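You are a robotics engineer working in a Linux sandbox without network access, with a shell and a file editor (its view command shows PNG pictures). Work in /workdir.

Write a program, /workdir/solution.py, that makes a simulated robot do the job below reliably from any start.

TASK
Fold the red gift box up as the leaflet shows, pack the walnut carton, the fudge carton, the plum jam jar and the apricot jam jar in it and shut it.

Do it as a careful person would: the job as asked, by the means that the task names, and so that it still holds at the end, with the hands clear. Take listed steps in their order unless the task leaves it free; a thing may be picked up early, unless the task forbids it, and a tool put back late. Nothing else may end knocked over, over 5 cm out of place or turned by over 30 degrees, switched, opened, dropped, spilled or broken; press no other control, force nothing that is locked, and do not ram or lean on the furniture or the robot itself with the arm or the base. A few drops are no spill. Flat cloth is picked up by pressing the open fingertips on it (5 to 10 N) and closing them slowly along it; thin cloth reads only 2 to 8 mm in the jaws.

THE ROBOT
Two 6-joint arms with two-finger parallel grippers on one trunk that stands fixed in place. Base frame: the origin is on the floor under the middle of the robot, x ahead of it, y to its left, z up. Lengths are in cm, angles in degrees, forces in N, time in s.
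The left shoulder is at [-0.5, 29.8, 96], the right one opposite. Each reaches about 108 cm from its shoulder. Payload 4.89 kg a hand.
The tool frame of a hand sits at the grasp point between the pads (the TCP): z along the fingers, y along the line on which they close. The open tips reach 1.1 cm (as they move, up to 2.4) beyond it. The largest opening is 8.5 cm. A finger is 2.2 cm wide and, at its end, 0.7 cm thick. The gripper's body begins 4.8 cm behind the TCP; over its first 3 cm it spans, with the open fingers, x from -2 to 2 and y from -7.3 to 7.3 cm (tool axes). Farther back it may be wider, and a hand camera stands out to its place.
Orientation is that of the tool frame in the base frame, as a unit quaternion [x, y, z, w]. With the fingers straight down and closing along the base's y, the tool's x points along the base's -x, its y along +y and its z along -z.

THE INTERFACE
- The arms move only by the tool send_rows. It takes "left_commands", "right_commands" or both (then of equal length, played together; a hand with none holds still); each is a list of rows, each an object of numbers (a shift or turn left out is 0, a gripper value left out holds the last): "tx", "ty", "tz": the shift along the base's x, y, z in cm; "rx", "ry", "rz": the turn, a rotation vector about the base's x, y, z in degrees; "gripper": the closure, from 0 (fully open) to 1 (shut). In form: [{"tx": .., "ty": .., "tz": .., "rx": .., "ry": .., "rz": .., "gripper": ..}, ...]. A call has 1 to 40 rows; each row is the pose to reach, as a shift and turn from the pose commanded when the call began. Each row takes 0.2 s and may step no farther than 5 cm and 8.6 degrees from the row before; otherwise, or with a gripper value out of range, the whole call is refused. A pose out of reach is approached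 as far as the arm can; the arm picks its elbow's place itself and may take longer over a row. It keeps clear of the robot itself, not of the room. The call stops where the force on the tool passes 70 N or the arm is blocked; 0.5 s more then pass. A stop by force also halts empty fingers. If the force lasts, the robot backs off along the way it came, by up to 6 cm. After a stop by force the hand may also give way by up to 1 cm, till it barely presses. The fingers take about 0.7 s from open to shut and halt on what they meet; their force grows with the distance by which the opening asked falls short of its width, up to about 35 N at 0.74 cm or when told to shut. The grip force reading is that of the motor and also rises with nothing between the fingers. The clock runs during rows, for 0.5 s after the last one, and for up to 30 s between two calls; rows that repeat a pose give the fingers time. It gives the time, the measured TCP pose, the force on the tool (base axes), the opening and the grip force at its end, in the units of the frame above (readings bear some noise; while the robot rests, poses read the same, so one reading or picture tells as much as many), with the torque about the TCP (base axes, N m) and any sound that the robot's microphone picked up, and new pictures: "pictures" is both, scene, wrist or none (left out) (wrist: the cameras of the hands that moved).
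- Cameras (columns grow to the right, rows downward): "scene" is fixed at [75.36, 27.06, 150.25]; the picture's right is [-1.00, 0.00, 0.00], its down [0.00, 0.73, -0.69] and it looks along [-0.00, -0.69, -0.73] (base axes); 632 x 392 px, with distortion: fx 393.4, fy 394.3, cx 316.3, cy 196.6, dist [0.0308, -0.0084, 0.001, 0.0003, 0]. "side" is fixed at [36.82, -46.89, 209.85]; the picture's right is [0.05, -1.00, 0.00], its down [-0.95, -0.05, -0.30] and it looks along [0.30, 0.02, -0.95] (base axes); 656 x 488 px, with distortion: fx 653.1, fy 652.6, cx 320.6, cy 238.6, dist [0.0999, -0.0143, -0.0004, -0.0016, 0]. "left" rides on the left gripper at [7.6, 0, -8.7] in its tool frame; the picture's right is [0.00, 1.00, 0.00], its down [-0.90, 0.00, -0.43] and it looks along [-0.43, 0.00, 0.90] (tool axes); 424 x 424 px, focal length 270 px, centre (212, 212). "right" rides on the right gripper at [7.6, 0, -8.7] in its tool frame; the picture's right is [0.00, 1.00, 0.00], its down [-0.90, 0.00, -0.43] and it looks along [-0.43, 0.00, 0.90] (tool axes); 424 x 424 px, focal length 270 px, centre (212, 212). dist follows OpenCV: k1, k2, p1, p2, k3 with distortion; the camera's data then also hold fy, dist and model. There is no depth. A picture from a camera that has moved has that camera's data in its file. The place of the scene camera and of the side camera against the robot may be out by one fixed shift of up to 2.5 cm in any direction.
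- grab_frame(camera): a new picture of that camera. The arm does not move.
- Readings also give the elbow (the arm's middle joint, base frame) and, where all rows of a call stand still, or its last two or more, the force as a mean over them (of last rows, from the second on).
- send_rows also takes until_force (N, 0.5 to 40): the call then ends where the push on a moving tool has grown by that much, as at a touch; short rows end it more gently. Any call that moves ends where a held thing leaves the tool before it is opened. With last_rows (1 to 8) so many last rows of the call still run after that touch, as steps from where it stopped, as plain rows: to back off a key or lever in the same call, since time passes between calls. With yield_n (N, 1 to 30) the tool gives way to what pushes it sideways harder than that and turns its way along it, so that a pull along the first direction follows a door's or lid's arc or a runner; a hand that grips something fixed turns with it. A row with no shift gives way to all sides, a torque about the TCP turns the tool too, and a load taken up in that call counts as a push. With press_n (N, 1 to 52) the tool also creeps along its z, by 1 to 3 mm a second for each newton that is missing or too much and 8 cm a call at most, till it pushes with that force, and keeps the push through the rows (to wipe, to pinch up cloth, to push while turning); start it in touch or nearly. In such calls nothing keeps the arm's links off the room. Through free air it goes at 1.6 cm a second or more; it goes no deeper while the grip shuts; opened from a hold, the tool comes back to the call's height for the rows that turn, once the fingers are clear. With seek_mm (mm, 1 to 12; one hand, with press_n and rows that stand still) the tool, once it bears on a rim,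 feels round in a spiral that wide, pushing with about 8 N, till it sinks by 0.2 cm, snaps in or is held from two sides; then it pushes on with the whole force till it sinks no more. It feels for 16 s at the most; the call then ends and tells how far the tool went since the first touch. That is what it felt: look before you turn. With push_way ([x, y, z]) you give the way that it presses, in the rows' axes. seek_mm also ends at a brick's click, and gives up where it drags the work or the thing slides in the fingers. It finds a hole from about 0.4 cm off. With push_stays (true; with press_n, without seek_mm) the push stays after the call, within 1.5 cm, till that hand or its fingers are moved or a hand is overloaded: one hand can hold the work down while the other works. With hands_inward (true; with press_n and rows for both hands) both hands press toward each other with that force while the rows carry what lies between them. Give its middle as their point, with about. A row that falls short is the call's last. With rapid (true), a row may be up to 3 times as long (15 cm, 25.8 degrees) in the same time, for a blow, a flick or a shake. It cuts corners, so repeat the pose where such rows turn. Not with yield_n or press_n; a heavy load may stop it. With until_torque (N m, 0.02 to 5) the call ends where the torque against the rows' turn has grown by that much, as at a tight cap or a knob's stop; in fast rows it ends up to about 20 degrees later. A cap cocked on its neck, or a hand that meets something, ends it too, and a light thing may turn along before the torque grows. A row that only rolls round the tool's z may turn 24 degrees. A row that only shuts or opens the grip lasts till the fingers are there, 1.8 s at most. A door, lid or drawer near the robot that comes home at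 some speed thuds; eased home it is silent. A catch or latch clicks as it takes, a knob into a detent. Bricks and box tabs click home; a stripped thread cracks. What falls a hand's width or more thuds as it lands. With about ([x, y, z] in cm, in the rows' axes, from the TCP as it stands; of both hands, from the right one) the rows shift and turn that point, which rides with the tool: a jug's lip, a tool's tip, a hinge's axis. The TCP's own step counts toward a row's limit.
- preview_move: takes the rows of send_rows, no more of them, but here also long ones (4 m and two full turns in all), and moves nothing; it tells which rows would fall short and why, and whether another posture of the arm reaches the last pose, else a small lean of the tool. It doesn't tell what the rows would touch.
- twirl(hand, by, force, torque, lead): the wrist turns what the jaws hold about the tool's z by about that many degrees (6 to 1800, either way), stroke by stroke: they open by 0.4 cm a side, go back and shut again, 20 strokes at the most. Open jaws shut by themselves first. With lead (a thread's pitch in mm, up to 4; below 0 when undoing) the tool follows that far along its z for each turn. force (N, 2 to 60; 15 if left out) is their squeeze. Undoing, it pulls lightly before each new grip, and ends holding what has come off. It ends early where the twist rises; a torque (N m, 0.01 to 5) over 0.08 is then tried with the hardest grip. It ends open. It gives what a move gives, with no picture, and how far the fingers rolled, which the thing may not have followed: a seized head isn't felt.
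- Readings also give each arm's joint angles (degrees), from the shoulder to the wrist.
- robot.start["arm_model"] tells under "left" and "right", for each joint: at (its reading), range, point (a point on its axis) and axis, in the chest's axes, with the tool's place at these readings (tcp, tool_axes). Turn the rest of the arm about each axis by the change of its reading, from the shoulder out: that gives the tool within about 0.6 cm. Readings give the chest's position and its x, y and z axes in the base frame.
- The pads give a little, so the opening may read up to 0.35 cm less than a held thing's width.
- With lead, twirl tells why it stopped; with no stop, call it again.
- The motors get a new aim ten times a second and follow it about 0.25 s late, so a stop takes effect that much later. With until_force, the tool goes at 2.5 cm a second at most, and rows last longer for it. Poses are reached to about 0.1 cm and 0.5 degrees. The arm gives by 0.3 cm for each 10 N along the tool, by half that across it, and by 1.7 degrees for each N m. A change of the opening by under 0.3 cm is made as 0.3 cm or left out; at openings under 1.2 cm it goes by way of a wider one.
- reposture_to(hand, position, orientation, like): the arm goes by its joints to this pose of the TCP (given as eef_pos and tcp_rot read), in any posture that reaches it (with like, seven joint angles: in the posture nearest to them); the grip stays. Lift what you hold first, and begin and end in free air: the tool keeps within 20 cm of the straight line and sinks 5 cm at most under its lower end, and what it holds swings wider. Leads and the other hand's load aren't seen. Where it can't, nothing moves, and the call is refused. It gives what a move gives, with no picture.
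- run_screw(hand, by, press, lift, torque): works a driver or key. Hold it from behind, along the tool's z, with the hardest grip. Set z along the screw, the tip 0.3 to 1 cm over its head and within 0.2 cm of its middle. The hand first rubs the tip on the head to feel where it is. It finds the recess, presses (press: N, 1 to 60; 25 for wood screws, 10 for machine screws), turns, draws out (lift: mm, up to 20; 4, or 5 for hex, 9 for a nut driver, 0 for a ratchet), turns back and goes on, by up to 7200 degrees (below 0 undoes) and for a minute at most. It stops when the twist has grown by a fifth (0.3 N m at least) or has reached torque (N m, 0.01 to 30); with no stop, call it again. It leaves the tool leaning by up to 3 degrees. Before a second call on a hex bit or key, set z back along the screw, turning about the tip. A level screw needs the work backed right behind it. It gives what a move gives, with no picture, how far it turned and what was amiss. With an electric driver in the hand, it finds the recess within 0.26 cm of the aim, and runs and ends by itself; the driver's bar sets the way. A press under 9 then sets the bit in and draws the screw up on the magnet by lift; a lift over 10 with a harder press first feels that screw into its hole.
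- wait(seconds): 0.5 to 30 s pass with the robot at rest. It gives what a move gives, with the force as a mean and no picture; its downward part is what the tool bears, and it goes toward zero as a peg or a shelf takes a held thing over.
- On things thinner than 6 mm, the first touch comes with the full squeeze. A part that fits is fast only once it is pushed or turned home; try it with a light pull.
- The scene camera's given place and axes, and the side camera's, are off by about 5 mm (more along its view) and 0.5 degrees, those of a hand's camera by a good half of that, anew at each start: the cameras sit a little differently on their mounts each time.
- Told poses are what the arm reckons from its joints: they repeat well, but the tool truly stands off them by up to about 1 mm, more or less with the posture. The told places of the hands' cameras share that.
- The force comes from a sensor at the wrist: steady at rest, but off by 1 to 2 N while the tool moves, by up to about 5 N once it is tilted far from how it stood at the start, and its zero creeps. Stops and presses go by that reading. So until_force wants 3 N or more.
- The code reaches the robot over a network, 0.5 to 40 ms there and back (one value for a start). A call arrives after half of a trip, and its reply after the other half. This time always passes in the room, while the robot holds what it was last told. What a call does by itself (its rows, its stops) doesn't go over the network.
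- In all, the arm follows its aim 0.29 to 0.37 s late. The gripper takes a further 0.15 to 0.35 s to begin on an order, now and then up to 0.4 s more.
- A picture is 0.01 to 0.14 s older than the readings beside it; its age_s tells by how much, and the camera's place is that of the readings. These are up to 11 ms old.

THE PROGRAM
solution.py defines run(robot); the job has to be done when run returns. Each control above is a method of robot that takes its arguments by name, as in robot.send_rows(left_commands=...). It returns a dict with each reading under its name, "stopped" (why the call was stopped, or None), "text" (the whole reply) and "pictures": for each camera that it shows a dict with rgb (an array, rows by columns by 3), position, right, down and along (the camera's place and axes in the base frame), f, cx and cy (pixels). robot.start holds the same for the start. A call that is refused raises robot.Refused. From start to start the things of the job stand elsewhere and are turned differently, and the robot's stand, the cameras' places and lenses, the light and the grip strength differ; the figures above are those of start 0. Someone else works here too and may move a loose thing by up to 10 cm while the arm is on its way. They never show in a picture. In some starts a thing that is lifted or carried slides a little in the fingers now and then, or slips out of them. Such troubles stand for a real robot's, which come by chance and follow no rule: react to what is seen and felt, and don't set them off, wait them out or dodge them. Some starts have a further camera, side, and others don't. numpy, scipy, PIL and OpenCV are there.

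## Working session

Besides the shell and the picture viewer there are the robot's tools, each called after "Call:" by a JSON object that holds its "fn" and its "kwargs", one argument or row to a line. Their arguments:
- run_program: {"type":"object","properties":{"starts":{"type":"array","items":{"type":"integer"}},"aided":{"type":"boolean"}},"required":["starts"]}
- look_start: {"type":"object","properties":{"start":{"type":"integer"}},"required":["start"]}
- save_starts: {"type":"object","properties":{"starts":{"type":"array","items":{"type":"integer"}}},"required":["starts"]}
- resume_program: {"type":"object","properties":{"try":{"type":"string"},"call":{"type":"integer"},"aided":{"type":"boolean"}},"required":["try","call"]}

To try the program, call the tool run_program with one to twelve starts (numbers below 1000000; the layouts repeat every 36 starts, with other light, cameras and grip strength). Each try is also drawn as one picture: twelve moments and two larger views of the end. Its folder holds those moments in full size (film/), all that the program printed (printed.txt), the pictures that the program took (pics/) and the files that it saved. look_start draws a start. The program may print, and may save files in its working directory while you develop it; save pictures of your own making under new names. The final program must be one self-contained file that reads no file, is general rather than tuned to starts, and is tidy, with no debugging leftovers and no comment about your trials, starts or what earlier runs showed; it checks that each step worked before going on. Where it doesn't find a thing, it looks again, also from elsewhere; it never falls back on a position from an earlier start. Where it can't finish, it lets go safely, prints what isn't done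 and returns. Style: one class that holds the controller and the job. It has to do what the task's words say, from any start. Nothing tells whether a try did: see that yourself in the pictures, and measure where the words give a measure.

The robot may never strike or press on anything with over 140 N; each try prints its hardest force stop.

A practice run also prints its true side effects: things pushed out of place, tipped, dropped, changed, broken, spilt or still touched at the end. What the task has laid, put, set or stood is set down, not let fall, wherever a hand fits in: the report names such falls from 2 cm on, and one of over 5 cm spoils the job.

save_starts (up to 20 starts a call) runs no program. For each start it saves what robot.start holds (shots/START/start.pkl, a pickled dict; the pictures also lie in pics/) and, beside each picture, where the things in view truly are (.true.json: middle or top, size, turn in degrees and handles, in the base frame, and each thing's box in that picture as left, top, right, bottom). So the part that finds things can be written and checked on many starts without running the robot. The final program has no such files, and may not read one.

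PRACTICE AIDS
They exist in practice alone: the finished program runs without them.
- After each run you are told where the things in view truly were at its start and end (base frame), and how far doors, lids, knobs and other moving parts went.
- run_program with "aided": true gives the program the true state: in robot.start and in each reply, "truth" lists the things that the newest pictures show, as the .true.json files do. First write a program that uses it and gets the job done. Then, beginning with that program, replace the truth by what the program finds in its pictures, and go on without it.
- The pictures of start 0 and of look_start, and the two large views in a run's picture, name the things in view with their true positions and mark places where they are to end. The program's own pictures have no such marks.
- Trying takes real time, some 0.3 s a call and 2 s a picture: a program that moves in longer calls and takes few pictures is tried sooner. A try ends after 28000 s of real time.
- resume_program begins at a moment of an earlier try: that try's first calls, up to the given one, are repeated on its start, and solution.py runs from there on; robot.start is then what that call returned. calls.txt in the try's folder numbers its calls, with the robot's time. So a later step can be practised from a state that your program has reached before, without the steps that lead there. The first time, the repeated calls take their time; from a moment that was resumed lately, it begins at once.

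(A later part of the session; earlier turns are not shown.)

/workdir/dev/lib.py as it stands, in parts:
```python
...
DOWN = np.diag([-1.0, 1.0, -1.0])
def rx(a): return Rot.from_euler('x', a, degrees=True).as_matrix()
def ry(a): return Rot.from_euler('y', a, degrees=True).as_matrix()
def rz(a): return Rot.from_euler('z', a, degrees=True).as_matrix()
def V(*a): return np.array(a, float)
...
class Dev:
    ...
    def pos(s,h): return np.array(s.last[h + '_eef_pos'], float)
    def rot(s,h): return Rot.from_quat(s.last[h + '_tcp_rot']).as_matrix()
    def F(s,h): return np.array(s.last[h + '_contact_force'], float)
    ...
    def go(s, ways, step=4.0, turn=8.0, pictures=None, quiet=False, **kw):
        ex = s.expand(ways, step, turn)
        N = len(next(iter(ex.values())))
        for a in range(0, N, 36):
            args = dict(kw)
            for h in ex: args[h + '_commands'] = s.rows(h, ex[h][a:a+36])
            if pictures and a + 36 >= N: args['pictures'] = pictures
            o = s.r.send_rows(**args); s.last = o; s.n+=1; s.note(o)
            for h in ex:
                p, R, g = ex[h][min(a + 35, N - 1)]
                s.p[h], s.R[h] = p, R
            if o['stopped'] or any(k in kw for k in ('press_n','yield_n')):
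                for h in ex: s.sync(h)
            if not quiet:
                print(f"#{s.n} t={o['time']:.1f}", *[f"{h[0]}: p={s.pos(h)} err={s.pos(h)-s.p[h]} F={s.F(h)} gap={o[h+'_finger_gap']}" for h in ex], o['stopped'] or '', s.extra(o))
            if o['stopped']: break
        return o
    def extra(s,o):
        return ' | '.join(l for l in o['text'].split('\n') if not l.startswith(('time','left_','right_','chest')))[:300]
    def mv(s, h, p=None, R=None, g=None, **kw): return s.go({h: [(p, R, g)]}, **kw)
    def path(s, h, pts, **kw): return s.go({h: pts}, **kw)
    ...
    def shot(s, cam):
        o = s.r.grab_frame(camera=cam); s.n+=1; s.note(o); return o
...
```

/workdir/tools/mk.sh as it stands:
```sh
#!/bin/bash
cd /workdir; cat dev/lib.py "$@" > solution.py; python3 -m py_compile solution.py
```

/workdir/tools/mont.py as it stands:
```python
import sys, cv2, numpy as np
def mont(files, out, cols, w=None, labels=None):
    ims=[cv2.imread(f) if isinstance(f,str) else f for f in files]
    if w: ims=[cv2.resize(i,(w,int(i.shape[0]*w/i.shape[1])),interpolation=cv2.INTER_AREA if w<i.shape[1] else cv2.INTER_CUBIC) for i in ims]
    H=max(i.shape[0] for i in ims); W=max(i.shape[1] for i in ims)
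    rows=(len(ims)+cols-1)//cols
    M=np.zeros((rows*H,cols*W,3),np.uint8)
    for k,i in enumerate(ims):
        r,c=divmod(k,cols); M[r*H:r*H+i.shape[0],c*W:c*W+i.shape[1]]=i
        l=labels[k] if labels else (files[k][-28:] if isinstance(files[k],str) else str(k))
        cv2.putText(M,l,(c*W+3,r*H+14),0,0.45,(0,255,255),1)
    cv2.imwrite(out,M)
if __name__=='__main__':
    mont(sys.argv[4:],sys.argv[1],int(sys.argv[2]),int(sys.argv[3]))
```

```bash
cd /workdir; ls runs/003_start0 runs/003_start0/pics runs/003_start0/film; head -c 6000 runs/003_start0/printed.txt; cat runs/003_start0/calls.txt | head -20; python3 tools/mont.py view/a.png 3 636 runs/003_start0/pics/00[1-7]_right.png runs/003_start0/pics/008_*.png
```

```text
runs/003_start0:
calls.txt
film
film.png
pics
printed.txt
solution.py

runs/003_start0/film:
00_0s.png
01_0s.png
02_7s.png
03_7s.png
04_7s.png
05_15s.png
06_15s.png
07_19s.png
08_19s.png
09_19s.png
10_19s.png
11_19s.png

runs/003_start0/pics:
000_left.json
000_left.png
000_right.json
000_right.png
000_scene.json
000_scene.png
000_side.json
000_side.png
001_right.json
001_right.png
002_right.json
002_right.png
003_right.json
003_right.png
005_right.json
005_right.png
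006_right.json
006_right.png
007_right.json
007_right.png
009_right.json
009_right.png
010_right.json
010_right.png
010_scene.json
010_scene.png
011_side.json
011_side.png
['stopped', 'text', 'time', 'left_eef_pos', 'left_tcp_rot', 'left_contact_force', 'left_moment', 'left_finger_gap', 'left_grasp_force', 'left_joint angles', 'left_elbow', 'right_eef_pos', 'right_tcp_rot', 'right_contact_force', 'right_moment', 'right_finger_gap', 'right_grasp_force', 'right_joint angles', 'right_elbow', 'chest position', 'chest axes', 'truth', 'pictures', 'arm_model']
<class 'list'> [{'name': 'red gift box', 'centre': [74.7, -34.1, 74.1], 'size': [19.6, 12.3, 0.3], 'yaw': -83.0, 'tilt': 0, 'foot_top_z': [74.0, 74.3]}, {'name': 'walnut carton', 'centre': [88.1, -9.5, 75.1], 'size': [4.5, 7.5, 2.2], 'yaw': -63.0, 'tilt': 0, 'foot_top_z': [74.0, 76.2]}, {'name': 'red gift box inside', 'top': [75.1, -34.0, 74.3], 'size': [15.2, 9.6], 'yaw': -83.0}, {'name': 'fudge carton', 'centre': [88.9, -53.5, 75.1], 'size': [4.5, 7.5, 2.2], 'yaw': -94.0, 'tilt': 0, 'foot_top_z': [74.0, 76.2
['Refused', 'start']
#1 t=2.3 r: p=[ 78.03 -31.98 100.02] err=[0.03 0.02 0.02] F=[-0.4 -1.7  0.4] gap=8.52  right joints allow a turn about the tool's z of: [170.0, -170.0]
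time: 2.3
left_eef_pos: [56.05, 0.09, 101.74]
left_tcp_rot: [0.0, 1.0, 0.0, 0.0]
left_contact_force: [0.0, -0.2, 0.1]
left_moment: [0.04, -0.02, 0.01]
left_finger_gap: 8.52
left_grasp_force: 0.0
left_joint angles: [28.1, 21.9, 0.0, 82.1, 104.0, 90.0, 28.1]
left_elbow: [19.71, 33.9, 135.4]
right_eef_pos: [78.03, -31.98, 100.02]
right_tcp_rot: [-0.001, 0.976, 0.0, -0.216]
right_contact_force: [-0.4, -1.7, 0.4]
right_moment: [0.19, -0.11, -0.14]
right_finger_gap: 8.52
right_grasp_force: 0.0
right_joint angles: [-2.4, 52.5, 0.0, 31.2, 58.7, 91.0, -2.2]
right_elbow: [39.71, -42.7, 121.89]
right joints allow a turn about the tool's z of: [170.0, -170.0]
chest position: [0.02, 0.0, 95.98]
chest axes: [[1.0, 0.0002, -0.0001], [-0.0002, 1.0, -0.0001], [0.0001, 0.0001, 1.0]]
dict_keys(['stopped', 'text', 'time', 'left_eef_pos', 'left_tcp_rot', 'left_contact_force', 'left_moment', 'left_finger_gap', 'left_grasp_force', 'left_joint angles', 'left_elbow', 'right_eef_pos', 'right_tcp_rot', 'right_contact_force', 'right_moment', 'right_finger_gap', 'right_grasp_force', 'right_joint angles', 'right_elbow', "right joints allow a turn about the tool's z of", 'chest position', 'chest axes', 'truth', 'pictures'])
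0.9787721633911133
#2 t=4.8 r: p=[ 89.98 -31.07  94.98] err=[-0.02 -0.07 -0.02] F=[-0.9 -0.3  0.5] gap=8.52  right joints allow a turn about the tool's z of: [170.0, -170.0]
#3 t=7.3 r: p=[ 88.03 -64.01  98.06] err=[ 0.03 -0.01  0.06] F=[ 1.2  2.6 -1. ] gap=8.52  right joints allow a turn about the tool's z of: [200.0, -150.0]
#4 t=9.6 r: p=[ 91.96 -58.07  94.02] err=[-0.04 -0.07  0.02] F=[ 1.1  2.5 -1. ] gap=8.52  right joints allow a turn about the tool's z of: [190.0, -150.0]
#5 t=11.8 r: p=[ 92.04 -70.02  93.97] err=[ 0.04 -0.02 -0.03] F=[ 1.2  2.8 -1. ] gap=8.52  right joints allow a turn about the tool's z of: [200.0, -140.0]
#6 t=14.9 r: p=[ 72.06 -45.01  83.01] err=[ 0.06 -0.01  0.01] F=[0.5 0.  0.1] gap=8.52  right joints allow a turn about the tool's z of: [190.0, -160.0]
#7 t=17.0 r: p=[ 72.   -19.97  83.01] err=[0.   0.03 0.01] F=[-0.1 -0.4  0. ] gap=8.52  right joints allow a turn about the tool's z of: [160.0, -180.0]
#8 t=18.9 r: p=[ 72.   -19.97  83.01] err=[0.   0.03 0.01] F=[ 0.5 -0.6 -0.1] gap=0.0  right joints allow a turn about the tool's z of: [160.0, -180.0]
time: 18.9
left_eef_pos: [56.04, 0.07, 101.76]
left_tcp_rot: [0.0, 1.0, 0.0, 0.0]
left_contact_force: [0.0, 0.3, 0.1]
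left_mean force: [-0.06, 0.19, 0.1]
left_moment: [-0.03, 0.0, 0.0]
left_finger_gap: 8.52
left_grasp_force: 0.0
left_joint angles: [28.1, 21.9, 0.0, 82.1, 104.0, 90.0, 28.1]
left_elbow: [19.71, 33.9, 135.4]
right_eef_pos: [72.0, -19.97, 83.01]
right_tcp_rot: [0.001, 1.0, 0.001, -0.001]
right_contact_force: [0.5, -0.6, -0.1]
right_mean force: [0.31, -0.49, 0.02]
right_moment: [0.07, 0.06, -0.01]
right_finger_gap: 0.0
right_grasp_force: 27.8
right_joint angles: [7.3, 37.9, 0.0, 86.8, 124.6, 89.9, 7.4]
right_elbow: [31.82, -38.0, 129.5]
right joints allow a turn about the tool's z of: [160.0, -180.0]
chest position: [0.01, -0.01, 95.98]
chest axes: [[1.0, 0.0, 0.0], [0.0, 1.0, 0.0], [0.0, 0.0, 1.0]]
['scene', 'right']
9.065521955490112
taken
dict_keys(['stopped', 'text', 'taken', 'truth', 'pictures'])
9.469092607498169
{'name': 'red gift box', 'centre': [74.7, -34.1, 74.1], 'size': [19.6, 12.3, 0.3], 'yaw': -83.0, 'tilt': 0, 'foot_top_z': [74.0, 74.3]}
{'name': 'walnut carton', 'centre': [88.1, -9.5, 75.1], 'size': [4.5, 7.5, 2.2], 'yaw': -63.0, 'tilt': 0, 'foot_top_z': [74.0, 76.2]}
{'name': 'red gift box inside', 'top': [75.1, -34.0, 74.3], 'size': [15.2, 9.6], 'yaw': -83.0}
{'name': 'fudge carton', 'centre': [88.9, -53.5, 75.1], 'size': [4.5, 7.5, 2.2], 'yaw': -94.0, 'tilt': 0, 'foot_top_z': [74.0, 76.2]}
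{'name': 'plum jam jar', 'centre': [70.1, -4.7, 76.0], 'size': [4.2, 4.2, 4.1], 'yaw': -65.0, 'tilt': 0, 'foot_top_z': [74.0, 78.1]}
{'name': 'apricot jam jar', 'centre': [82.2, -64.0, 76.0], 'size': [4.2, 4.2, 4.1], 'yaw': -72.0, 'tilt': 0, 'foot_top_z': [74.0, 78.1]}
{'name': 'jar lid', 'centre': [72.5, 12.0, 75.3], 'size': [10.2, 10.2, 2.7], 'yaw': 0.0, 'tilt': 0, 'foot_top_z': [74.0, 76.7]}
{'name': 'red gift box right front ear', 'centre': [67.0, -47.4, 74.1], 'handles': [[67.7, -49.6, 74.1]], 'moves': 'turns', 'axis': [-0.99, -0.13, 0.0], 'pivot': [66.5, -44.7, 74.1], 'now': -0.0, 'shut_open': [90.0, 0.0]}
{'name': 'red gift box left inner wall', 'centre': [72.0, -13.9, 74.1], 'handles': [[71.7, -11.4, 74.1]], 'moves': 'turns', 'axis': [0.99, 0.13, 0.0], 'pivot': [72.4, -17.1, 74.1], 'now': 0.0, 'shut_open': [90.0, 0.0]}
{'name': 'red gift box left wall top', 'centre': [72.5, -17.4, 74.1], 'moves': 'turns', 'axis': [0.99, 0.13, 0.0], 'pivot': [72.5, -17.8, 74.1], 'now': 0.0, 'shut_open': [90.0, 0.0]}
{'name': 'red gift box left front ear', 'centre': [63.8, -23.1, 74.1], 'handles': [[63.9, -20.9, 74.1]], 'moves': 'turns', 'axis': [0.99, 0.13, 0.1 2.3 s send_rows
2 4.8 s send_rows
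3 7.3 s send_rows
4 9.6 s send_rows
5 11.8 s send_rows
6 14.9 s send_rows
7 17.0 s send_rows
8 18.9 s send_rows
9 19.0 s grab_frame[ WARN:0@0.037] global loadsave.cpp:275 findDecoder imread_('runs/003_start0/pics/008_*.png'): can't open/read file: check file path/integrity
Traceback (most recent call last):
  File "/workdir/tools/mont.py", line 14, in <module>
    mont(sys.argv[4:],sys.argv[1],int(sys.argv[2]),int(sys.argv[3]))
    ~~~~^^^^^^^^^^^^^^^^^^^^^^^^^^^^^^^^^^^^^^^^^^^^^^^^^^^^^^^^^^^^
  File "/workdir/tools/mont.py", line 4, in mont
    if w: ims=[cv2.resize(i,(w,int(i.shape[0]*w/i.shape[1])),interpolation=cv2.INTER_AREA if w<i.shape[1] else cv2.INTER_CUBIC) for i in ims]
                                   ^^^^^^^
AttributeError: 'NoneType' object has no attribute 'shape'
```

View /workdir/view/a.png

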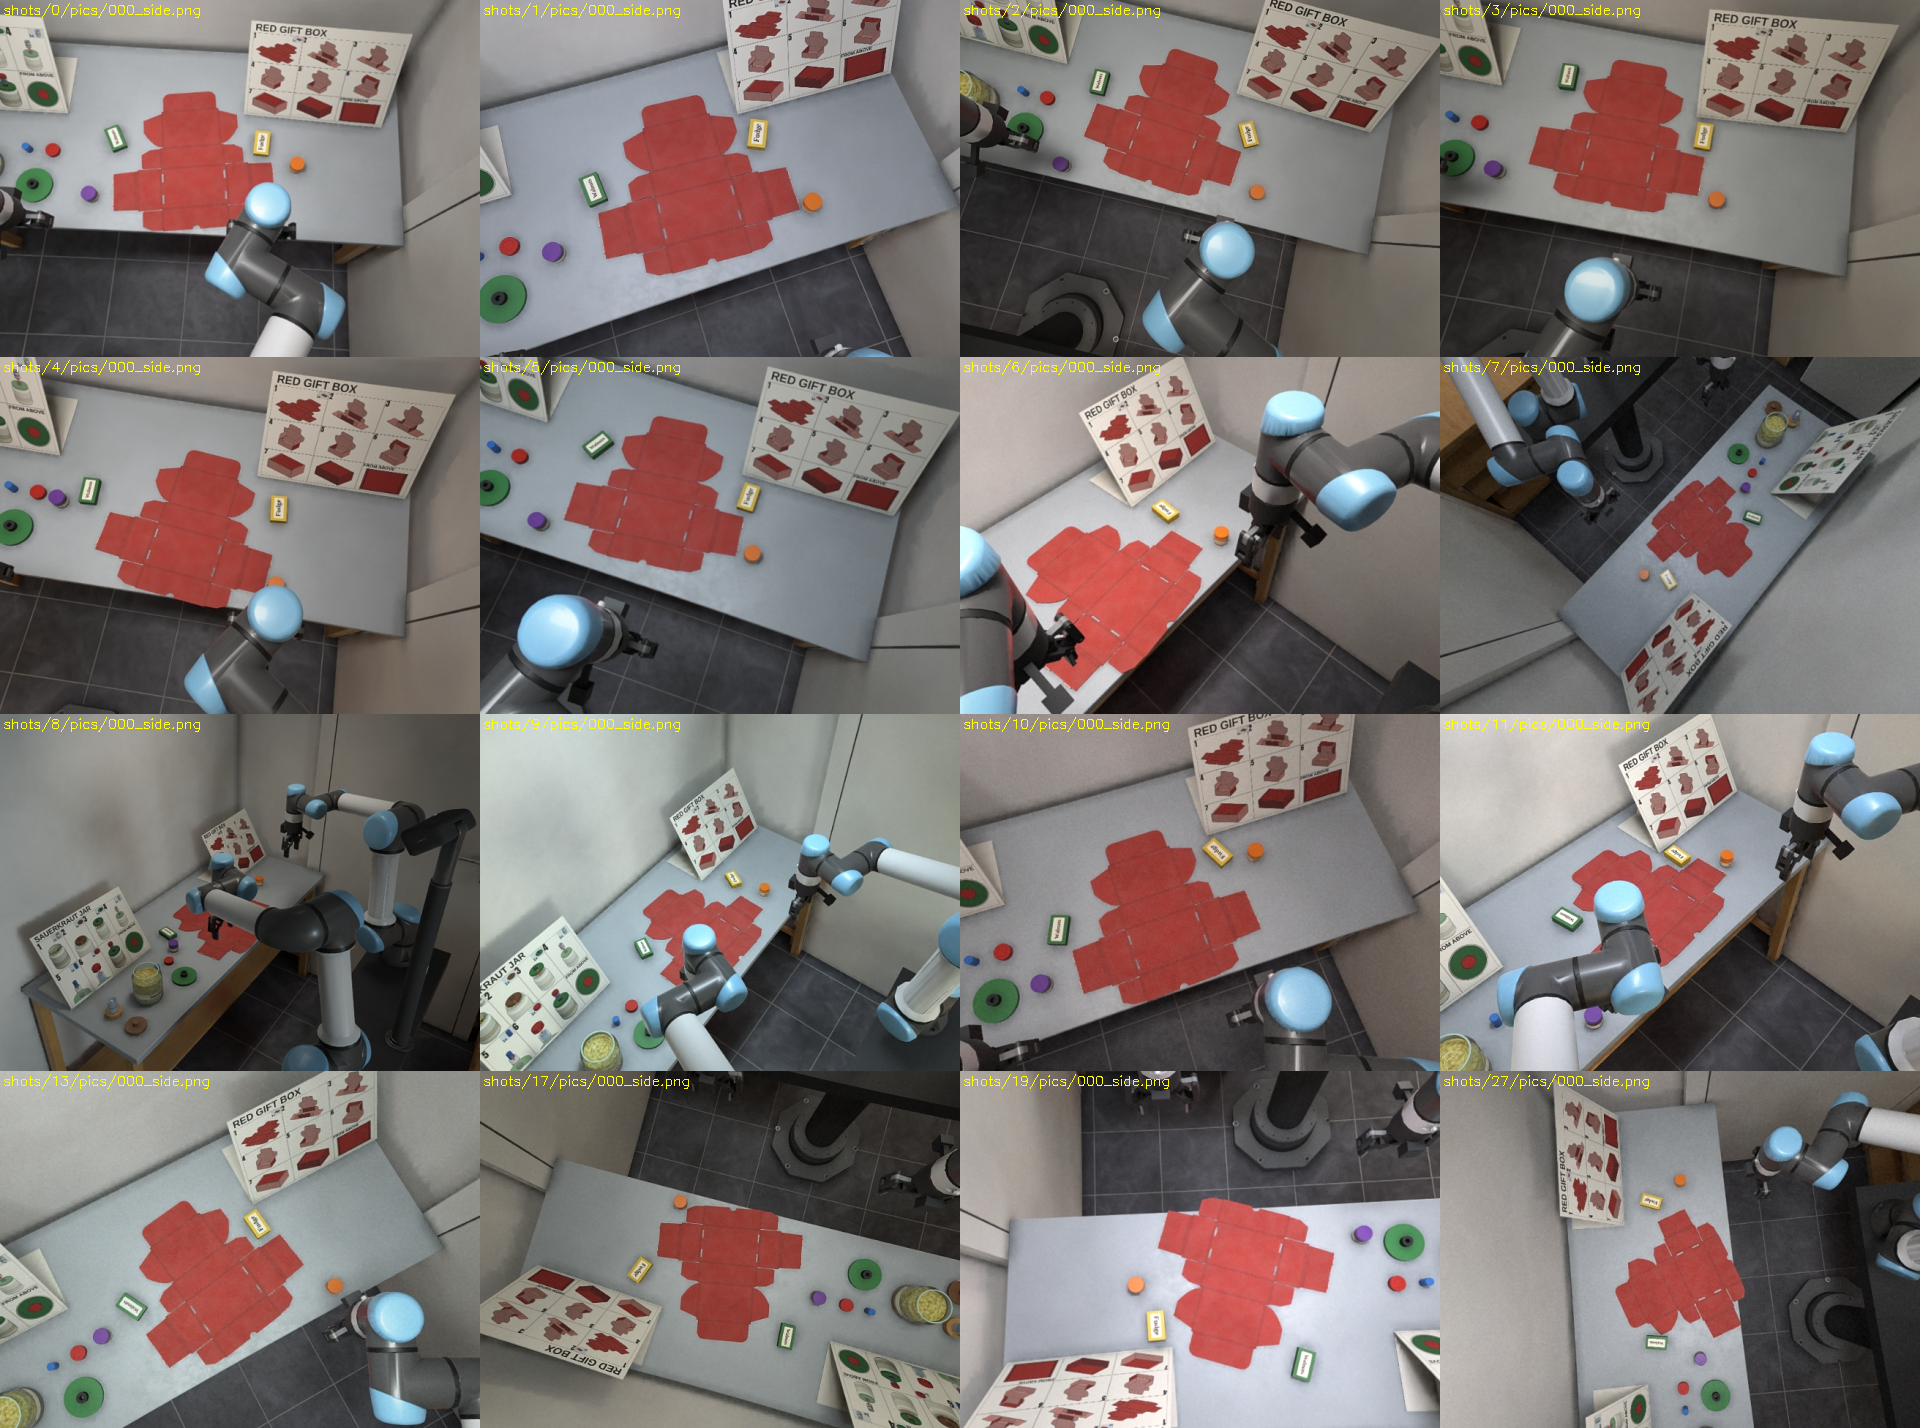

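```bash
cd /workdir; python3 tools/mont.py view/a.png 3 600 runs/003_start0/pics/00[125679]_right.png; python3 tools/mont.py view/b.png 2 848 runs/003_start0/pics/00[56]_right.png
```

```text
(no output)
```

View /workdir/view/a.png

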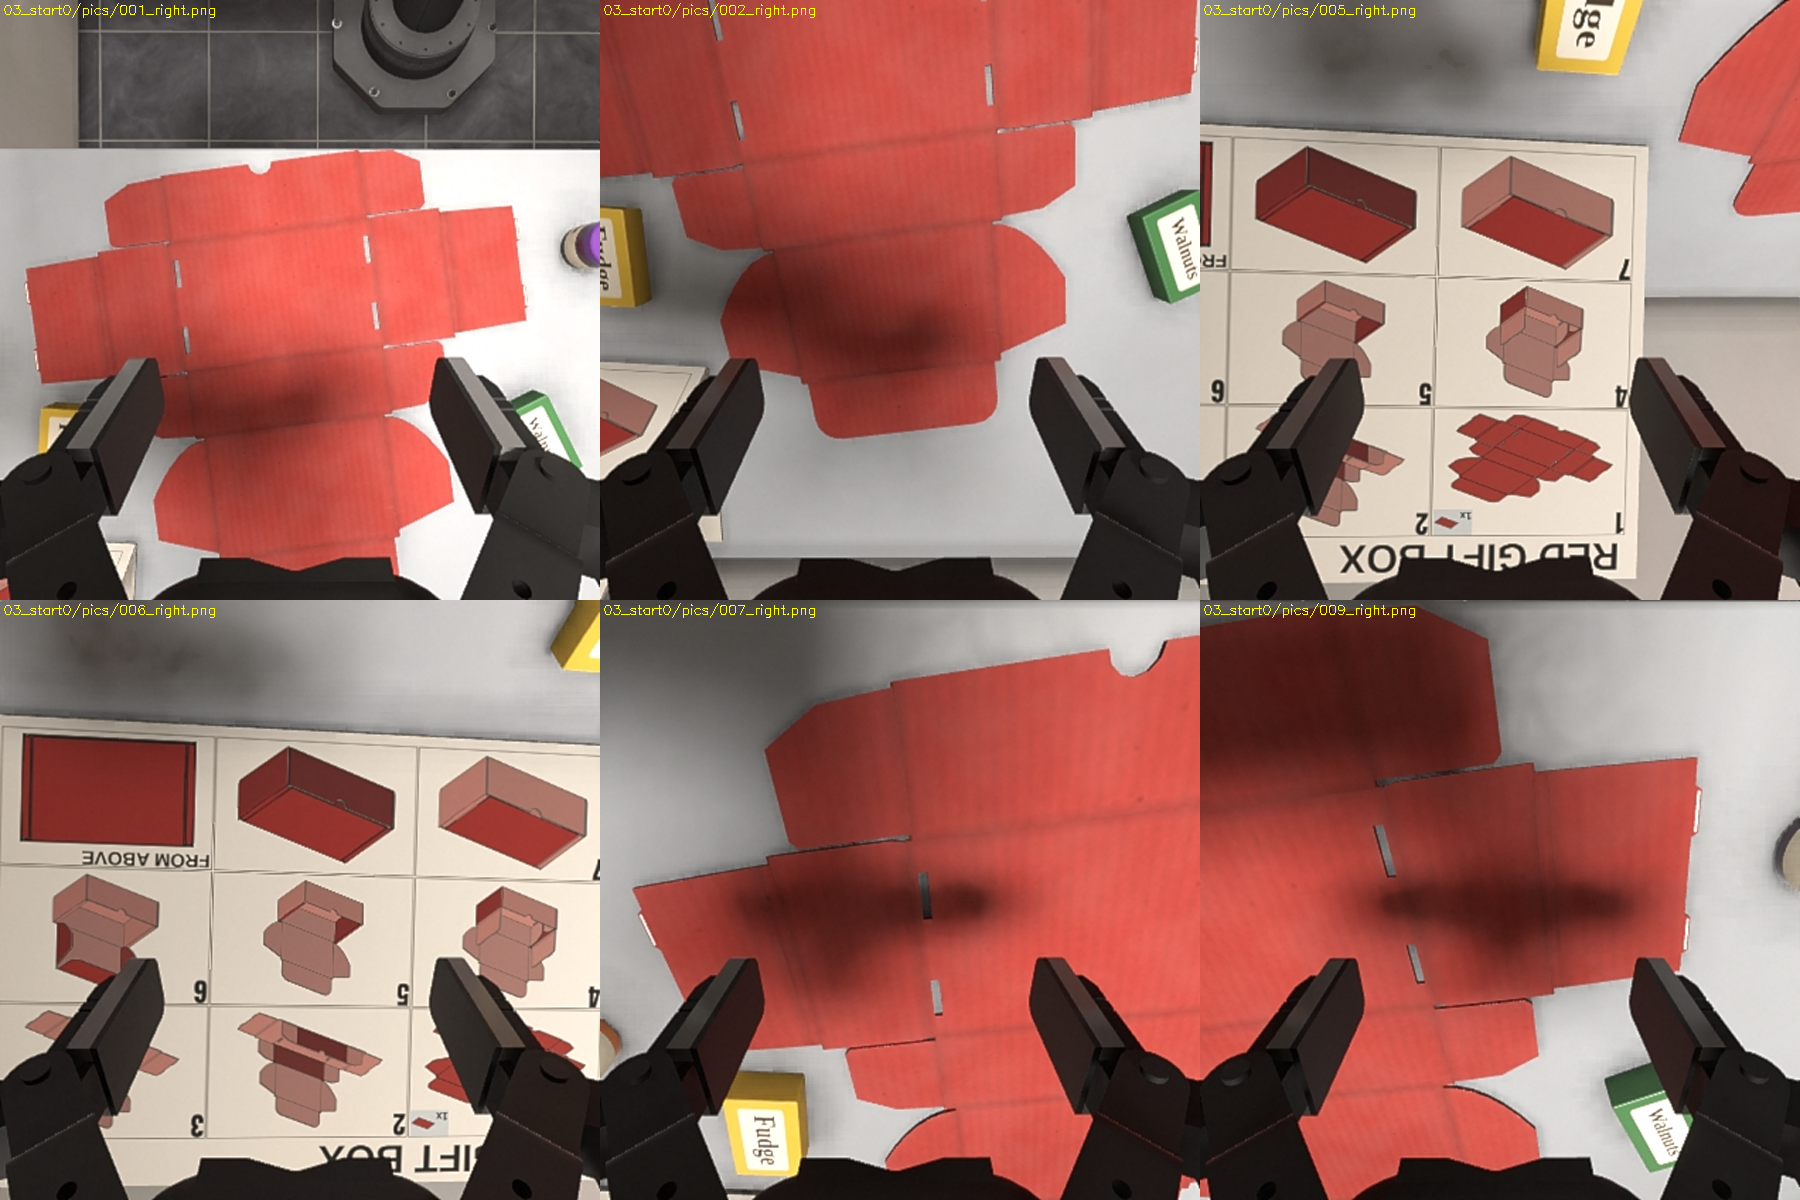

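```bash
cd /workdir; cat > tools/rect.py <<'E'
import sys, json, cv2, numpy as np
def load(p):
    c=json.load(open(p[:-4]+'.json')); c['bgr']=cv2.imread(p); return c
def proj(c,P):
    d=P-np.array(c['position']); x=d@np.array(c['right']); y=d@np.array(c['down']); z=d@np.array(c['along'])
    x=x/z;y=y/z
    if 'dist' in c:
        k1,k2,p1,p2,k3=c['dist']; r=x*x+y*y; k=1+k1*r+k2*r*r+k3*r**3
        x,y=x*k+2*p1*x*y+p2*(r+2*x*x), y*k+p1*(r+2*y*y)+2*p2*x*y
    return np.stack([c['f']*x+c['cx'],c.get('fy',c['f'])*y+c['cy']],-1)
def rect(c,cx,cy,yaw,u0,u1,v0,v1,ppc,z=74.25):
    u=u1-(np.arange(int((u1-u0)*ppc))+.5)/ppc; v=v1-(np.arange(int((v1-v0)*ppc))+.5)/ppc
    U,Vv=np.meshgrid(u,v,indexing='ij'); a=np.radians(yaw)
    P=np.stack([cx+U*np.cos(a)-Vv*np.sin(a),cy+U*np.sin(a)+Vv*np.cos(a),0*U+z],-1)
    q=proj(c,P).astype(np.float32)-0.5
    im=cv2.remap(c['bgr'],q[...,0],q[...,1],cv2.INTER_CUBIC)
    for k in range(int(np.ceil(u0)),int(u1)+1):
        y=int((u1-k)*ppc); cv2.line(im,(0,y),(8,y),(255,255,0),1)
        if k%2==0: cv2.putText(im,str(k),(10,y+4),0,0.4,(255,0,0),1)
        for j in range(int(np.ceil(v0)),int(v1)+1):
            x=int((v1-j)*ppc); cv2.circle(im,(x,y),1 if (k%5 or j%5) else 2,(255,255,0) ,-1)
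    for k in range(int(np.ceil(v0)),int(v1)+1):
        x=int((v1-k)*ppc)
        if k%2==0: cv2.putText(im,str(k),(x-6,14),0,0.4,(255,0,0),1)
    return im
if __name__=='__main__':
    a=rect(load('runs/003_start0/pics/009_right.png'),74.72,-34.08,7.2,-14,14,4,26,36)
    b=rect(load('runs/003_start0/pics/002_right.png'),74.72,-34.08,7.2,4,32,-4,18,36)
    cv2.imwrite('view/a.png',np.hstack([a,b]))
E
python3 tools/rect.py
cat > tools/kin.py <<'E'
import numpy as np, pickle
from scipy.spatial.transform import Rotation as Rot
M=pickle.load(open('/workdir/shots/0/start.pkl','rb'))['arm_model']
IDX=[0,1,3,4,5,6]
def fk(h,q,pts=False):
    m=M[h]; R=np.eye(3); t=np.array([0,0,95.98]); P=[];A=[]
    for k,i in enumerate(IDX):
        a=np.array(m['axis'][i]);a/=np.linalg.norm(a);p=np.array(m['point'][i])
        P.append(R@p+t);A.append(R@a)
        r=Rot.from_rotvec(a*np.radians(q[k]-m['at'][i])).as_matrix()
        t=t+R@(p-r@p);R=R@r
    tcp=R@np.array(m['tcp'])+t; T=R@np.array(m['tool_axes']).T
    return (tcp,T,np.array(P),np.array(A)) if pts else (tcp,T)
def home(h): return np.array([M[h]['at'][i] for i in IDX])
def ik(h,p,R,q=None,it=80):
    q=home(h) if q is None else np.array(q,float)
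    lo,hi=np.array([M[h]['range'][i] for i in IDX]).T
    for _ in range(it):
        t,T,P,A=fk(h,q,True)
        e=np.r_[p-t,20*Rot.from_matrix(R@T.T).as_rotvec()]
        if np.linalg.norm(e)<0.02: break
        J=np.vstack([np.cross(A,t-P).T,20*A.T])
        dq=np.degrees(J.T@np.linalg.solve(J@J.T+1.0*np.eye(6),e))
        dq*=min(1,12/np.abs(dq).max())
        q=np.clip(q+dq,lo,hi)
    return q,np.linalg.norm(e)
if __name__=='__main__':
    import sys; sys.path.insert(0,'/workdir/dev'); from lib import *
    for h in ('left','right'):
      for nm,R in [('down',DOWN),('t30',None),('t45',None),('t60',None)]:
        out=[]
        for x in (62,68,75,82,90,100):
            lim=None
            ys=np.arange(10,-70,-2) if h=='left' else np.arange(-50,40,2)
            q=None
            for y in ys:
                b=V(6,42 if h=='left' else -42); d=V(x,y)-b; az=np.degrees(np.arctan2(d[1],d[0]))
                RR=DOWN if nm=='down' else rz(az)@ry(-float(nm[1:]))@DOWN
                q,e=ik(h,V(x,y,76),RR,q)
                if e>0.1 or q[2]<15: break
                lim=y
            out.append((x,None if lim is None else int(lim)))
        print(h,nm,out)
E
python3 tools/kin.py
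```

```text
left down [(62, -30), (68, -24), (75, -18), (82, -8), (90, 6), (100, None)]
left t30 [(62, -44), (68, -38), (75, -34), (82, -26), (90, -16), (100, 2)]
left t45 [(62, -46), (68, -42), (75, -38), (82, -30), (90, -22), (100, -6)]
left t60 [(62, -48), (68, -44), (75, -38), (82, -32), (90, -22), (100, -6)]
right down [(62, 30), (68, 24), (75, 18), (82, 8), (90, -6), (100, None)]
right t30 [(62, 38), (68, 38), (75, 34), (82, 26), (90, 16), (100, -2)]
right t45 [(62, 38), (68, 38), (75, 38), (82, 30), (90, 22), (100, 6)]
right t60 [(62, 38), (68, 38), (75, 38), (82, 32), (90, 22), (100, 6)]
```

View /workdir/view/a.png

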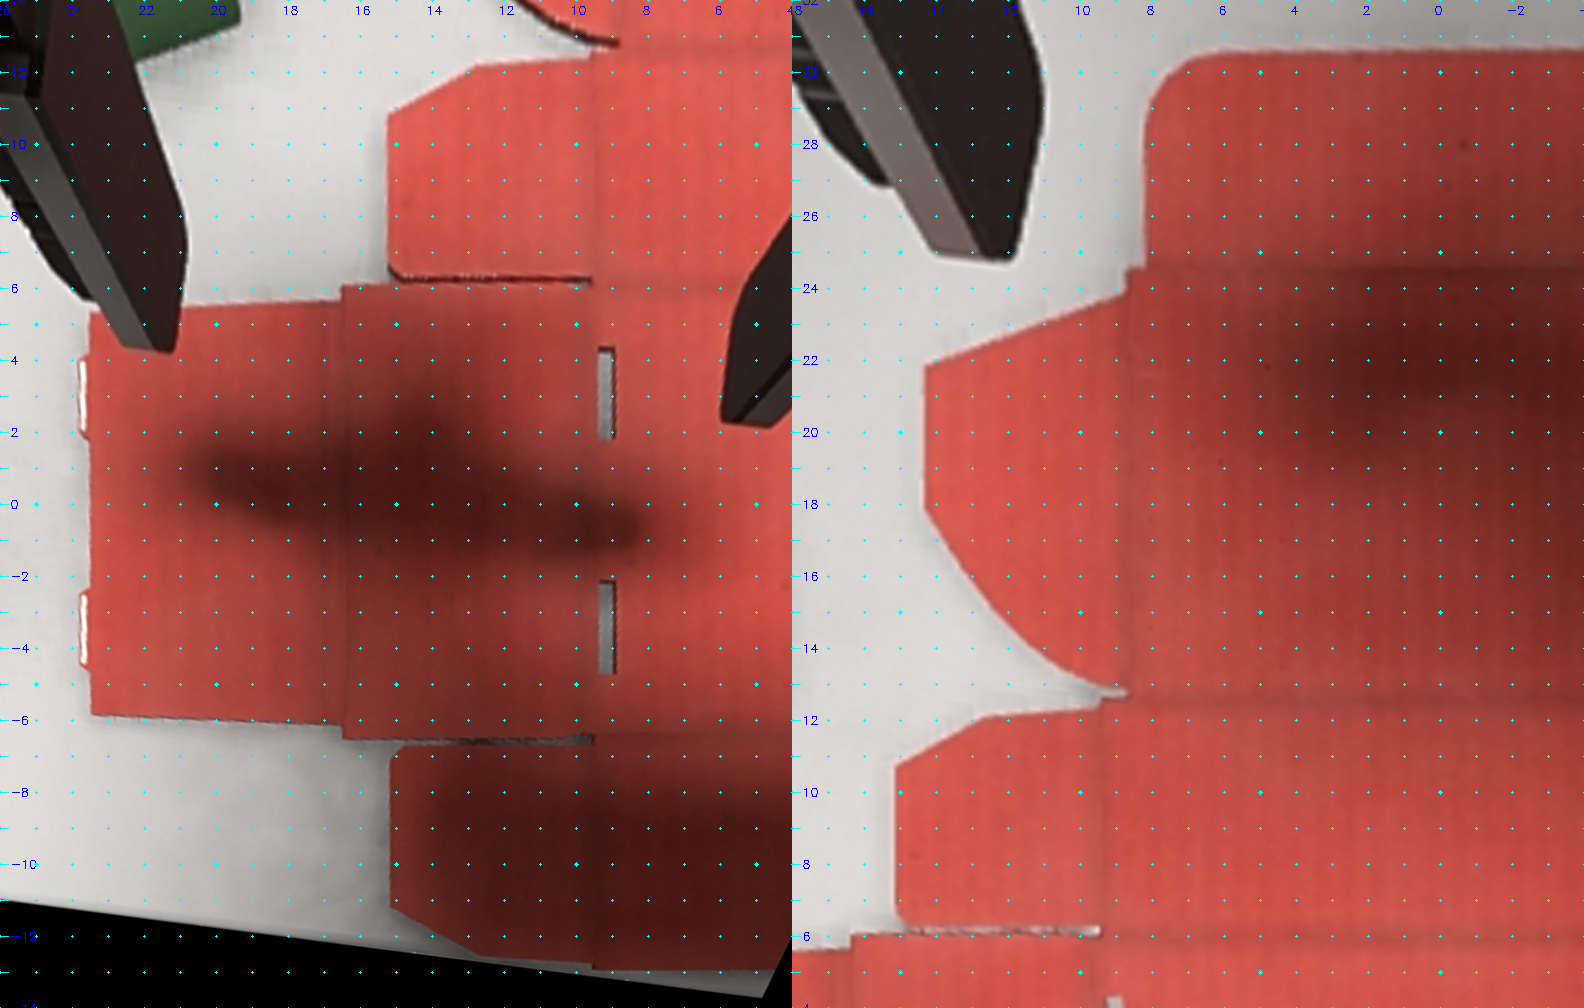

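```bash
cd /workdir
cat >> dev/lib.py <<'E'
    def look(s, *cams, tag=''):
        seen={}
        for c in cams or ('side',):
            o=s.shot(c)
            for t in o.get('truth',[]): seen[t['name']]=t
        b=seen.get('red gift box')
        ab=lambda n:''.join(w[0] for w in n[13:].split()) if n[13:] not in('lid',) else 'lid'
        print('  LOOK',tag,(b['centre'],b['yaw']+90,b['tilt']) if b else None, ' '.join(f"{ab(n)}={t['now']:.0f}" for n,t in sorted(seen.items()) if 'now' in t and n.startswith('red') and abs(t['now'])>=0.5))
    def box(s):
        b=s.T['red gift box']; a=b['yaw']+90
        if 'red gift box left inner wall' in s.T and 0: pass
        s.c=V(b['centre'][0],b['centre'][1],74.0); s.A=rz(a); s.yaw=a
    def B(s,u,v,w): return s.c+s.A@V(u,v,w)
E
sed -i "s/if not l.startswith(('time','left_','right_','chest'))/if not l.startswith(('time','left_','right_','chest','left joints','right joints'))/" dev/lib.py
cat > dev/e2.py <<'E'
def run(robot):
    d = Dev(robot); d.box(); R='right'
    d.path(R,[(V(70,-56,90),DOWN,1.0),(V(70,-56,77.5),DOWN)])
    d.mv(R,V(70,-56,73),until_force=4,step=0.2)
    d.mv(R,d.pos(R)+V(0,0,1))
    d.path(R,[(V(70,-56,80),DOWN),(d.B(0,0,5),d.A@DOWN),(d.B(0,0,3),d.A@DOWN)])
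    o=d.mv(R,d.B(0,0,0),until_force=4,step=0.2); print(o['text'][-600:])
    p=d.pos(R); Rn=d.rot(R)
    d.mv(R,p+V(-6,0,0),rz(-7)@Rn,step=0.5,press_n=5)
    d.look('side','right')
    d.mv(R,d.pos(R)+V(0,0,8)); d.look('side'); d.box()
    # push the overhanging wall up from below
    Rt=d.A@ry(-70)@DOWN
    d.path(R,[(d.B(-18,0,8),Rt),(d.B(-18,0,-3),Rt),(d.B(-12.5,3,-2),Rt)])
    for w in (0,1,2,3,4):
        d.mv(R,d.B(-12.5+w*0.4,3,w),step=0.5); d.look('side')
    d.path(R,[(d.B(-18,0,4),Rt)]); d.look('side')
E
tools/mk.sh dev/e2.py
```

```text
(no output)
```

Call:
{"fn": "run_program", "kwargs": {
  "starts": [0],
  "aided": true
}}

```text
start 0: the program ran to its end; ended at 25 s after 23 calls; force stops 0; side effects: none; picture: runs/004_start0/film.png
truly, at the start (base frame, cm): red gift box middle [74.7, -34.1, 74.1], turned -83.0 degrees; walnut carton middle [88.1, -9.5, 75.1], turned -63.0 degrees; red gift box inside top [75.1, -34.0, 74.3], turned -83.0 degrees; fudge carton middle [88.9, -53.5, 75.1], turned -94.0 degrees; plum jam jar middle [70.1, -4.7, 76.0], turned -65.0 degrees; apricot jam jar middle [82.2, -64.0, 76.0], turned -72.0 degrees; jar lid middle [72.5, 12.0, 75.3], turned 0.0 degrees; red gift box right front ear middle [67.0, -47.4, 74.1], turned to -0.0 degrees (shut 90.0, open 0.0); red gift box left inner wall middle [72.0, -13.9, 74.1], turned to 0.0 degrees (shut 90.0, open 0.0); red gift box left wall top middle [72.5, -17.4, 74.1], turned to 0.0 degrees (shut 90.0, open 0.0); red gift box left front ear middle [63.8, -23.1, 74.1], turned to -0.0 degrees (shut 90.0, open 0.0); red gift box front wall middle [65.3, -35.3, 74.1], turned to 0.0 degrees (shut 90.0, open 0.0); red gift box right wall top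 middle [76.9, -50.7, 74.1], turned to 0.0 degrees (shut 90.0, open 0.0); red gift box right outer wall middle [76.4, -47.1, 74.1], turned to 0.0 degrees (shut 90.0, open 0.0); red gift box right inner wall middle [77.3, -54.3, 74.1], turned to 0.0 degrees (shut 90.0, open 0.0); red gift box left outer wall middle [73.0, -21.0, 74.1], turned to 0.0 degrees (shut 90.0, open 0.0)
truly, at the end (base frame, cm): red gift box middle [72.1, -34.1, 74.2], turned -84.0 degrees; walnut carton middle [88.1, -9.5, 75.1], turned -63.0 degrees; red gift box inside top [72.5, -34.1, 74.3], turned -84.0 degrees; fudge carton middle [88.9, -53.5, 75.1], turned -94.0 degrees; plum jam jar middle [70.1, -4.7, 76.0], turned -65.0 degrees; apricot jam jar middle [82.2, -64.0, 76.0], turned -72.0 degrees; red gift box front wall middle [62.7, -35.1, 74.2], turned to 0.0 degrees (shut 90.0, open 0.0); red gift box right front ear middle [64.2, -47.3, 74.2], turned to 0.0 degrees (shut 90.0, open 0.0); red gift box left front ear middle [61.5, -23.0, 74.2], turned to 0.0 degrees (shut 90.0, open 0.0); red gift box right outer wall middle [73.5, -47.2, 74.2], turned to 0.0 degrees (shut 90.0, open 0.0); red gift box left outer wall middle [70.7, -21.1, 74.2], turned to 0.0 degrees (shut 90.0, open 0.0); red gift box right wall top middle [73.9, -50.8, 74.2], turned to 0.0 degrees (shut 90.0, open 0.0); red gift box left wall top middle [70.3, -17.4, 74.2], turned to 0.0 degrees (shut 90.0, open 0.0); red gift box right inner wall middle [74.3, -54.4, 74.2], turned to 0.0 degrees (shut 90.0, open 0.0); red gift box back wall middle [81.5, -33.1, 74.2], turned to -0.0 degrees (shut 90.0, open 0.0); red gift box left inner wall middle [69.9, -13.9, 74.2], turned to -0.0 degrees (shut 90.0, open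 0.0)
truly, parts that move: red gift box right front ear turns from 90 (shut) to 0 (open) degrees: -0 at the start, -0 to -0 on the way, 0 at the end; red gift box left inner wall turns from 90 (shut) to 0 (open) degrees: 0 at the start, 0 to 0 on the way, -0 at the end; red gift box left wall top turns from 90 (shut) to 0 (open) degrees: 0 at the start, 0 to 0 on the way, 0 at the end; red gift box left front ear turns from 90 (shut) to 0 (open) degrees: -0 at the start, -0 to -0 on the way, 0 at the end; red gift box front wall turns from 90 (shut) to 0 (open) degrees: 0 at the start, 0 to 0 on the way, 0 at the end; red gift box right wall top turns from 90 (shut) to 0 (open) degrees: 0 at the start, 0 to 0 on the way, 0 at the end; red gift box right outer wall turns from 90 (shut) to 0 (open) degrees: 0 at the start, 0 to 0 on the way, 0 at the end; red gift box right inner wall turns from 90 (shut) to 0 (open) degrees: 0 at the start, 0 to 0 on the way, 0 at the end
=[ 74.7  -34.13  77.  ] err=[ 0.   -0.03  0.  ] F=[ 0.1 -0.4  0.1] gap=0.0  
#5 t=9.4 r: p=[ 74.69 -34.14  76.74] err=[0. 0. 0.] F=[-0.5  0.   1.1] gap=0.0 stopped in row 4 (right hand): the force on the tool changed by as much as was asked; the commanded pose now lies on the row's line, as far along as the tool got stopped in row 4 (right hand): the force on the tool changed by as much as was asked; the commanded pose now lies on the row's line, as far along as the tool got
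 76.74]
right_tcp_rot: [-0.061, 0.998, 0.002, 0.001]
right_contact_force: [-0.5, 0.0, 1.1]
right_moment: [-0.02, -0.08, -0.01]
right_finger_gap: 0.0
right_grasp_force: 24.8
right_joint angles: [-4.7, 42.6, 0.0, 89.6, 132.3, 89.8, -11.7]
right_elbow: [34.71, -43.7, 127.29]
right joints allow a turn about the tool's z of: [180.0, -160.0]
chest position: [0.01, -0.01, 95.98]
chest axes: [[1.0, 0.0, 0.0], [0.0, 1.0, 0.0], [0.0, 0.0, 1.0]]
stopped in row 4 (right hand): the force on the tool changed by as much as was asked; the commanded pose now lies on the row's line, as far along as the tool got
#6 t=12.7 r: p=[ 68.78 -34.11  76.7 ] err=[0. 0. 0.] F=[ 2.7 -0.2  4.8] gap=0.0  
  LOOK  ([72.1, -34.1, 74.1], 6.0, 0) 
#9 t=13.8 r: p=[ 68.64 -34.09  84.46] err=[-0.14  0.02 -0.24] F=[-0.4  0.5 -0.4] gap=0.0  
  LOOK  ([72.1, -34.1, 74.2], 6.0, 0) 
#11 t=16.4 r: p=[ 54.58 -35.88  82.  ] err=[-4.77 -3.46 10.  ] F=[ 2.9  4.6 -1.4] gap=0.0  right hand out of reach, approached as far as the arm can: row 9 (row 9: joint 4 at its end (1 is at the shoulder); short by 0.5 cm and 2.0 degrees)
#12 t=17.9 r: p=[ 54.58 -35.88  83.9 ] err=[-4.77 -3.46  9.9 ] F=[ 2.9  5.  -2. ] gap=0.0  
  LOOK  ([72.1, -34.1, 74.2], 6.0, 0) 
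#14 t=19.3 r: p=[ 54.98 -35.86  84.91] err=[-4.77 -3.48  9.91] F=[ 1.9  4.9 -1.9] gap=0.0  
  LOOK  ([72.1, -34.1, 74.2], 6.0, 0) 
#16 t=20.6 r: p=[ 55.38 -35.8   85.89] err=[-4.77 -3.46  9.89] F=[ 2.4  5.1 -2.1] gap=0.0  
  LOOK  ([72.1, -34.1, 74.2], 6.0, 0) 
#18 t=22.0 r: p=[ 55.8  -35.82  86.89] err=[-4.75 -3.52  9.89] F=[ 2.   5.2 -2.3] gap=0.0  
  LOOK  ([72.1, -34.1, 74.2], 6.0, 0) 
#20 t=23.3 r: p=[ 56.19 -35.72  87.9 ] err=[-4.76 -3.46  9.9 ] F=[ 2.5  4.4 -1.7] gap=0.0  
  LOOK  ([72.1, -34.1, 74.2], 6.0, 0) 
#22 t=24.5 r: p=[ 52.21 -37.92  87.97] err=[-1.99 -1.94  9.97] F=[ 2.7  4.9 -1.5] gap=0.0  right hand out of reach, approached as far as the arm can: row 2 (row 2: the arm would meet the robot's body; short by 3.2 cm and 0.0 degrees)
  LOOK  ([72.1, -34.1, 74.2], 6.0, 0)
```

```bash
cd /workdir; python3 - <<'E'
s=open('dev/lib.py').read()
s=s.replace("o['stopped'] or '', s.extra(o))","('STOP:'+o['stopped'][:75]) if o['stopped'] else '', s.extra(o))")
s=s.replace("'left joints','right joints')","'left joints','right joints','stopped')")
open('dev/lib.py','w').write(s)
E
cat > dev/e3.py <<'E'
def run(robot):
    d = Dev(robot); d.box(); R='right'; L='left'
    out=[]
    P=V(72,-62,74)
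    d.path(R,[(V(70,-60,90),DOWN,1.0)],quiet=True)
    for g,Rm,nm in [(1,DOWN,'0'),(1,ry(-15)@DOWN,'y15'),(1,ry(-30)@DOWN,'y30'),(1,ry(-45)@DOWN,'y45'),(1,rx(15)@DOWN,'x15'),(1,rx(30)@DOWN,'x30'),(1,rx(45)@DOWN,'x45'),(0.75,DOWN,'g.75'),(0.5,DOWN,'g.5'),(0.25,DOWN,'g.25'),(0,DOWN,'g0')]:
        if nm[0]=='y': Rm=rz(180)@Rm@rz(180) if 0 else rz(0)@Rm@rz(0)
        p=P-2.4*Rm[:,2]
        d.path(R,[(p+V(0,0,2),Rm,g),(p+V(0,0,1.2 if g==1 else 0.4),Rm,g)],quiet=True)
        o=d.mv(R,p+V(0,0,-2),until_force=3,step=0.08,quiet=True)
        if not o['stopped']: o=d.mv(R,p+V(0,0,-2),until_force=3,step=0.08,quiet=True)
        out.append((nm,round(d.pos(R)[2]-74,2),float(d.F(R)[2]),o['right_finger_gap']))
        d.mv(R,d.pos(R)+V(0,0,2),quiet=True)
    print(out)
    d.path(R,[(V(66,-56,86),DOWN,1.0)],quiet=True)
    RL=rz(-60)@ry(-45)@DOWN@rz(0)
    t=d.B(2,5,0.3)
    d.path(L,[(V(62,-10,95),RL,1.0),(t-2.4*RL[:,2]+V(0,0,5),RL),(t-2.4*RL[:,2]+V(0,0,1.2),RL)])
    d.path(L,[(None,None)]*8,press_n=15,push_way=[0,0,-1],push_stays=True)
    Rr=d.A@rz(90)@DOWN
    v=-6
    d.path(R,[(d.B(-14.2,v,8),Rr),(d.B(-14.2,v,2.5),Rr)])
    d.mv(R,d.B(-12.5,v,2.5),until_force=4,step=0.1)
    q=d.A.T@(d.pos(R)-d.c); print('contact',q)
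    r=-6.15-q[0]-0.7-0.08
    for a in (5,10,20,30,45,60,75,90):
        d.mv(R,d.B(-6.15-r*np.cos(np.radians(a))-0.7,v,2.5+r*np.sin(np.radians(a))*min(1,1.15-a/200)),step=0.3); d.look('side',tag=a)
    d.path(R,[(d.B(-15,v,7),Rr)],step=1); d.look('side','right')
    robot.wait(seconds=10); d.look('side')
E
tools/mk.sh dev/e3.py
```

```text
(no output)
```

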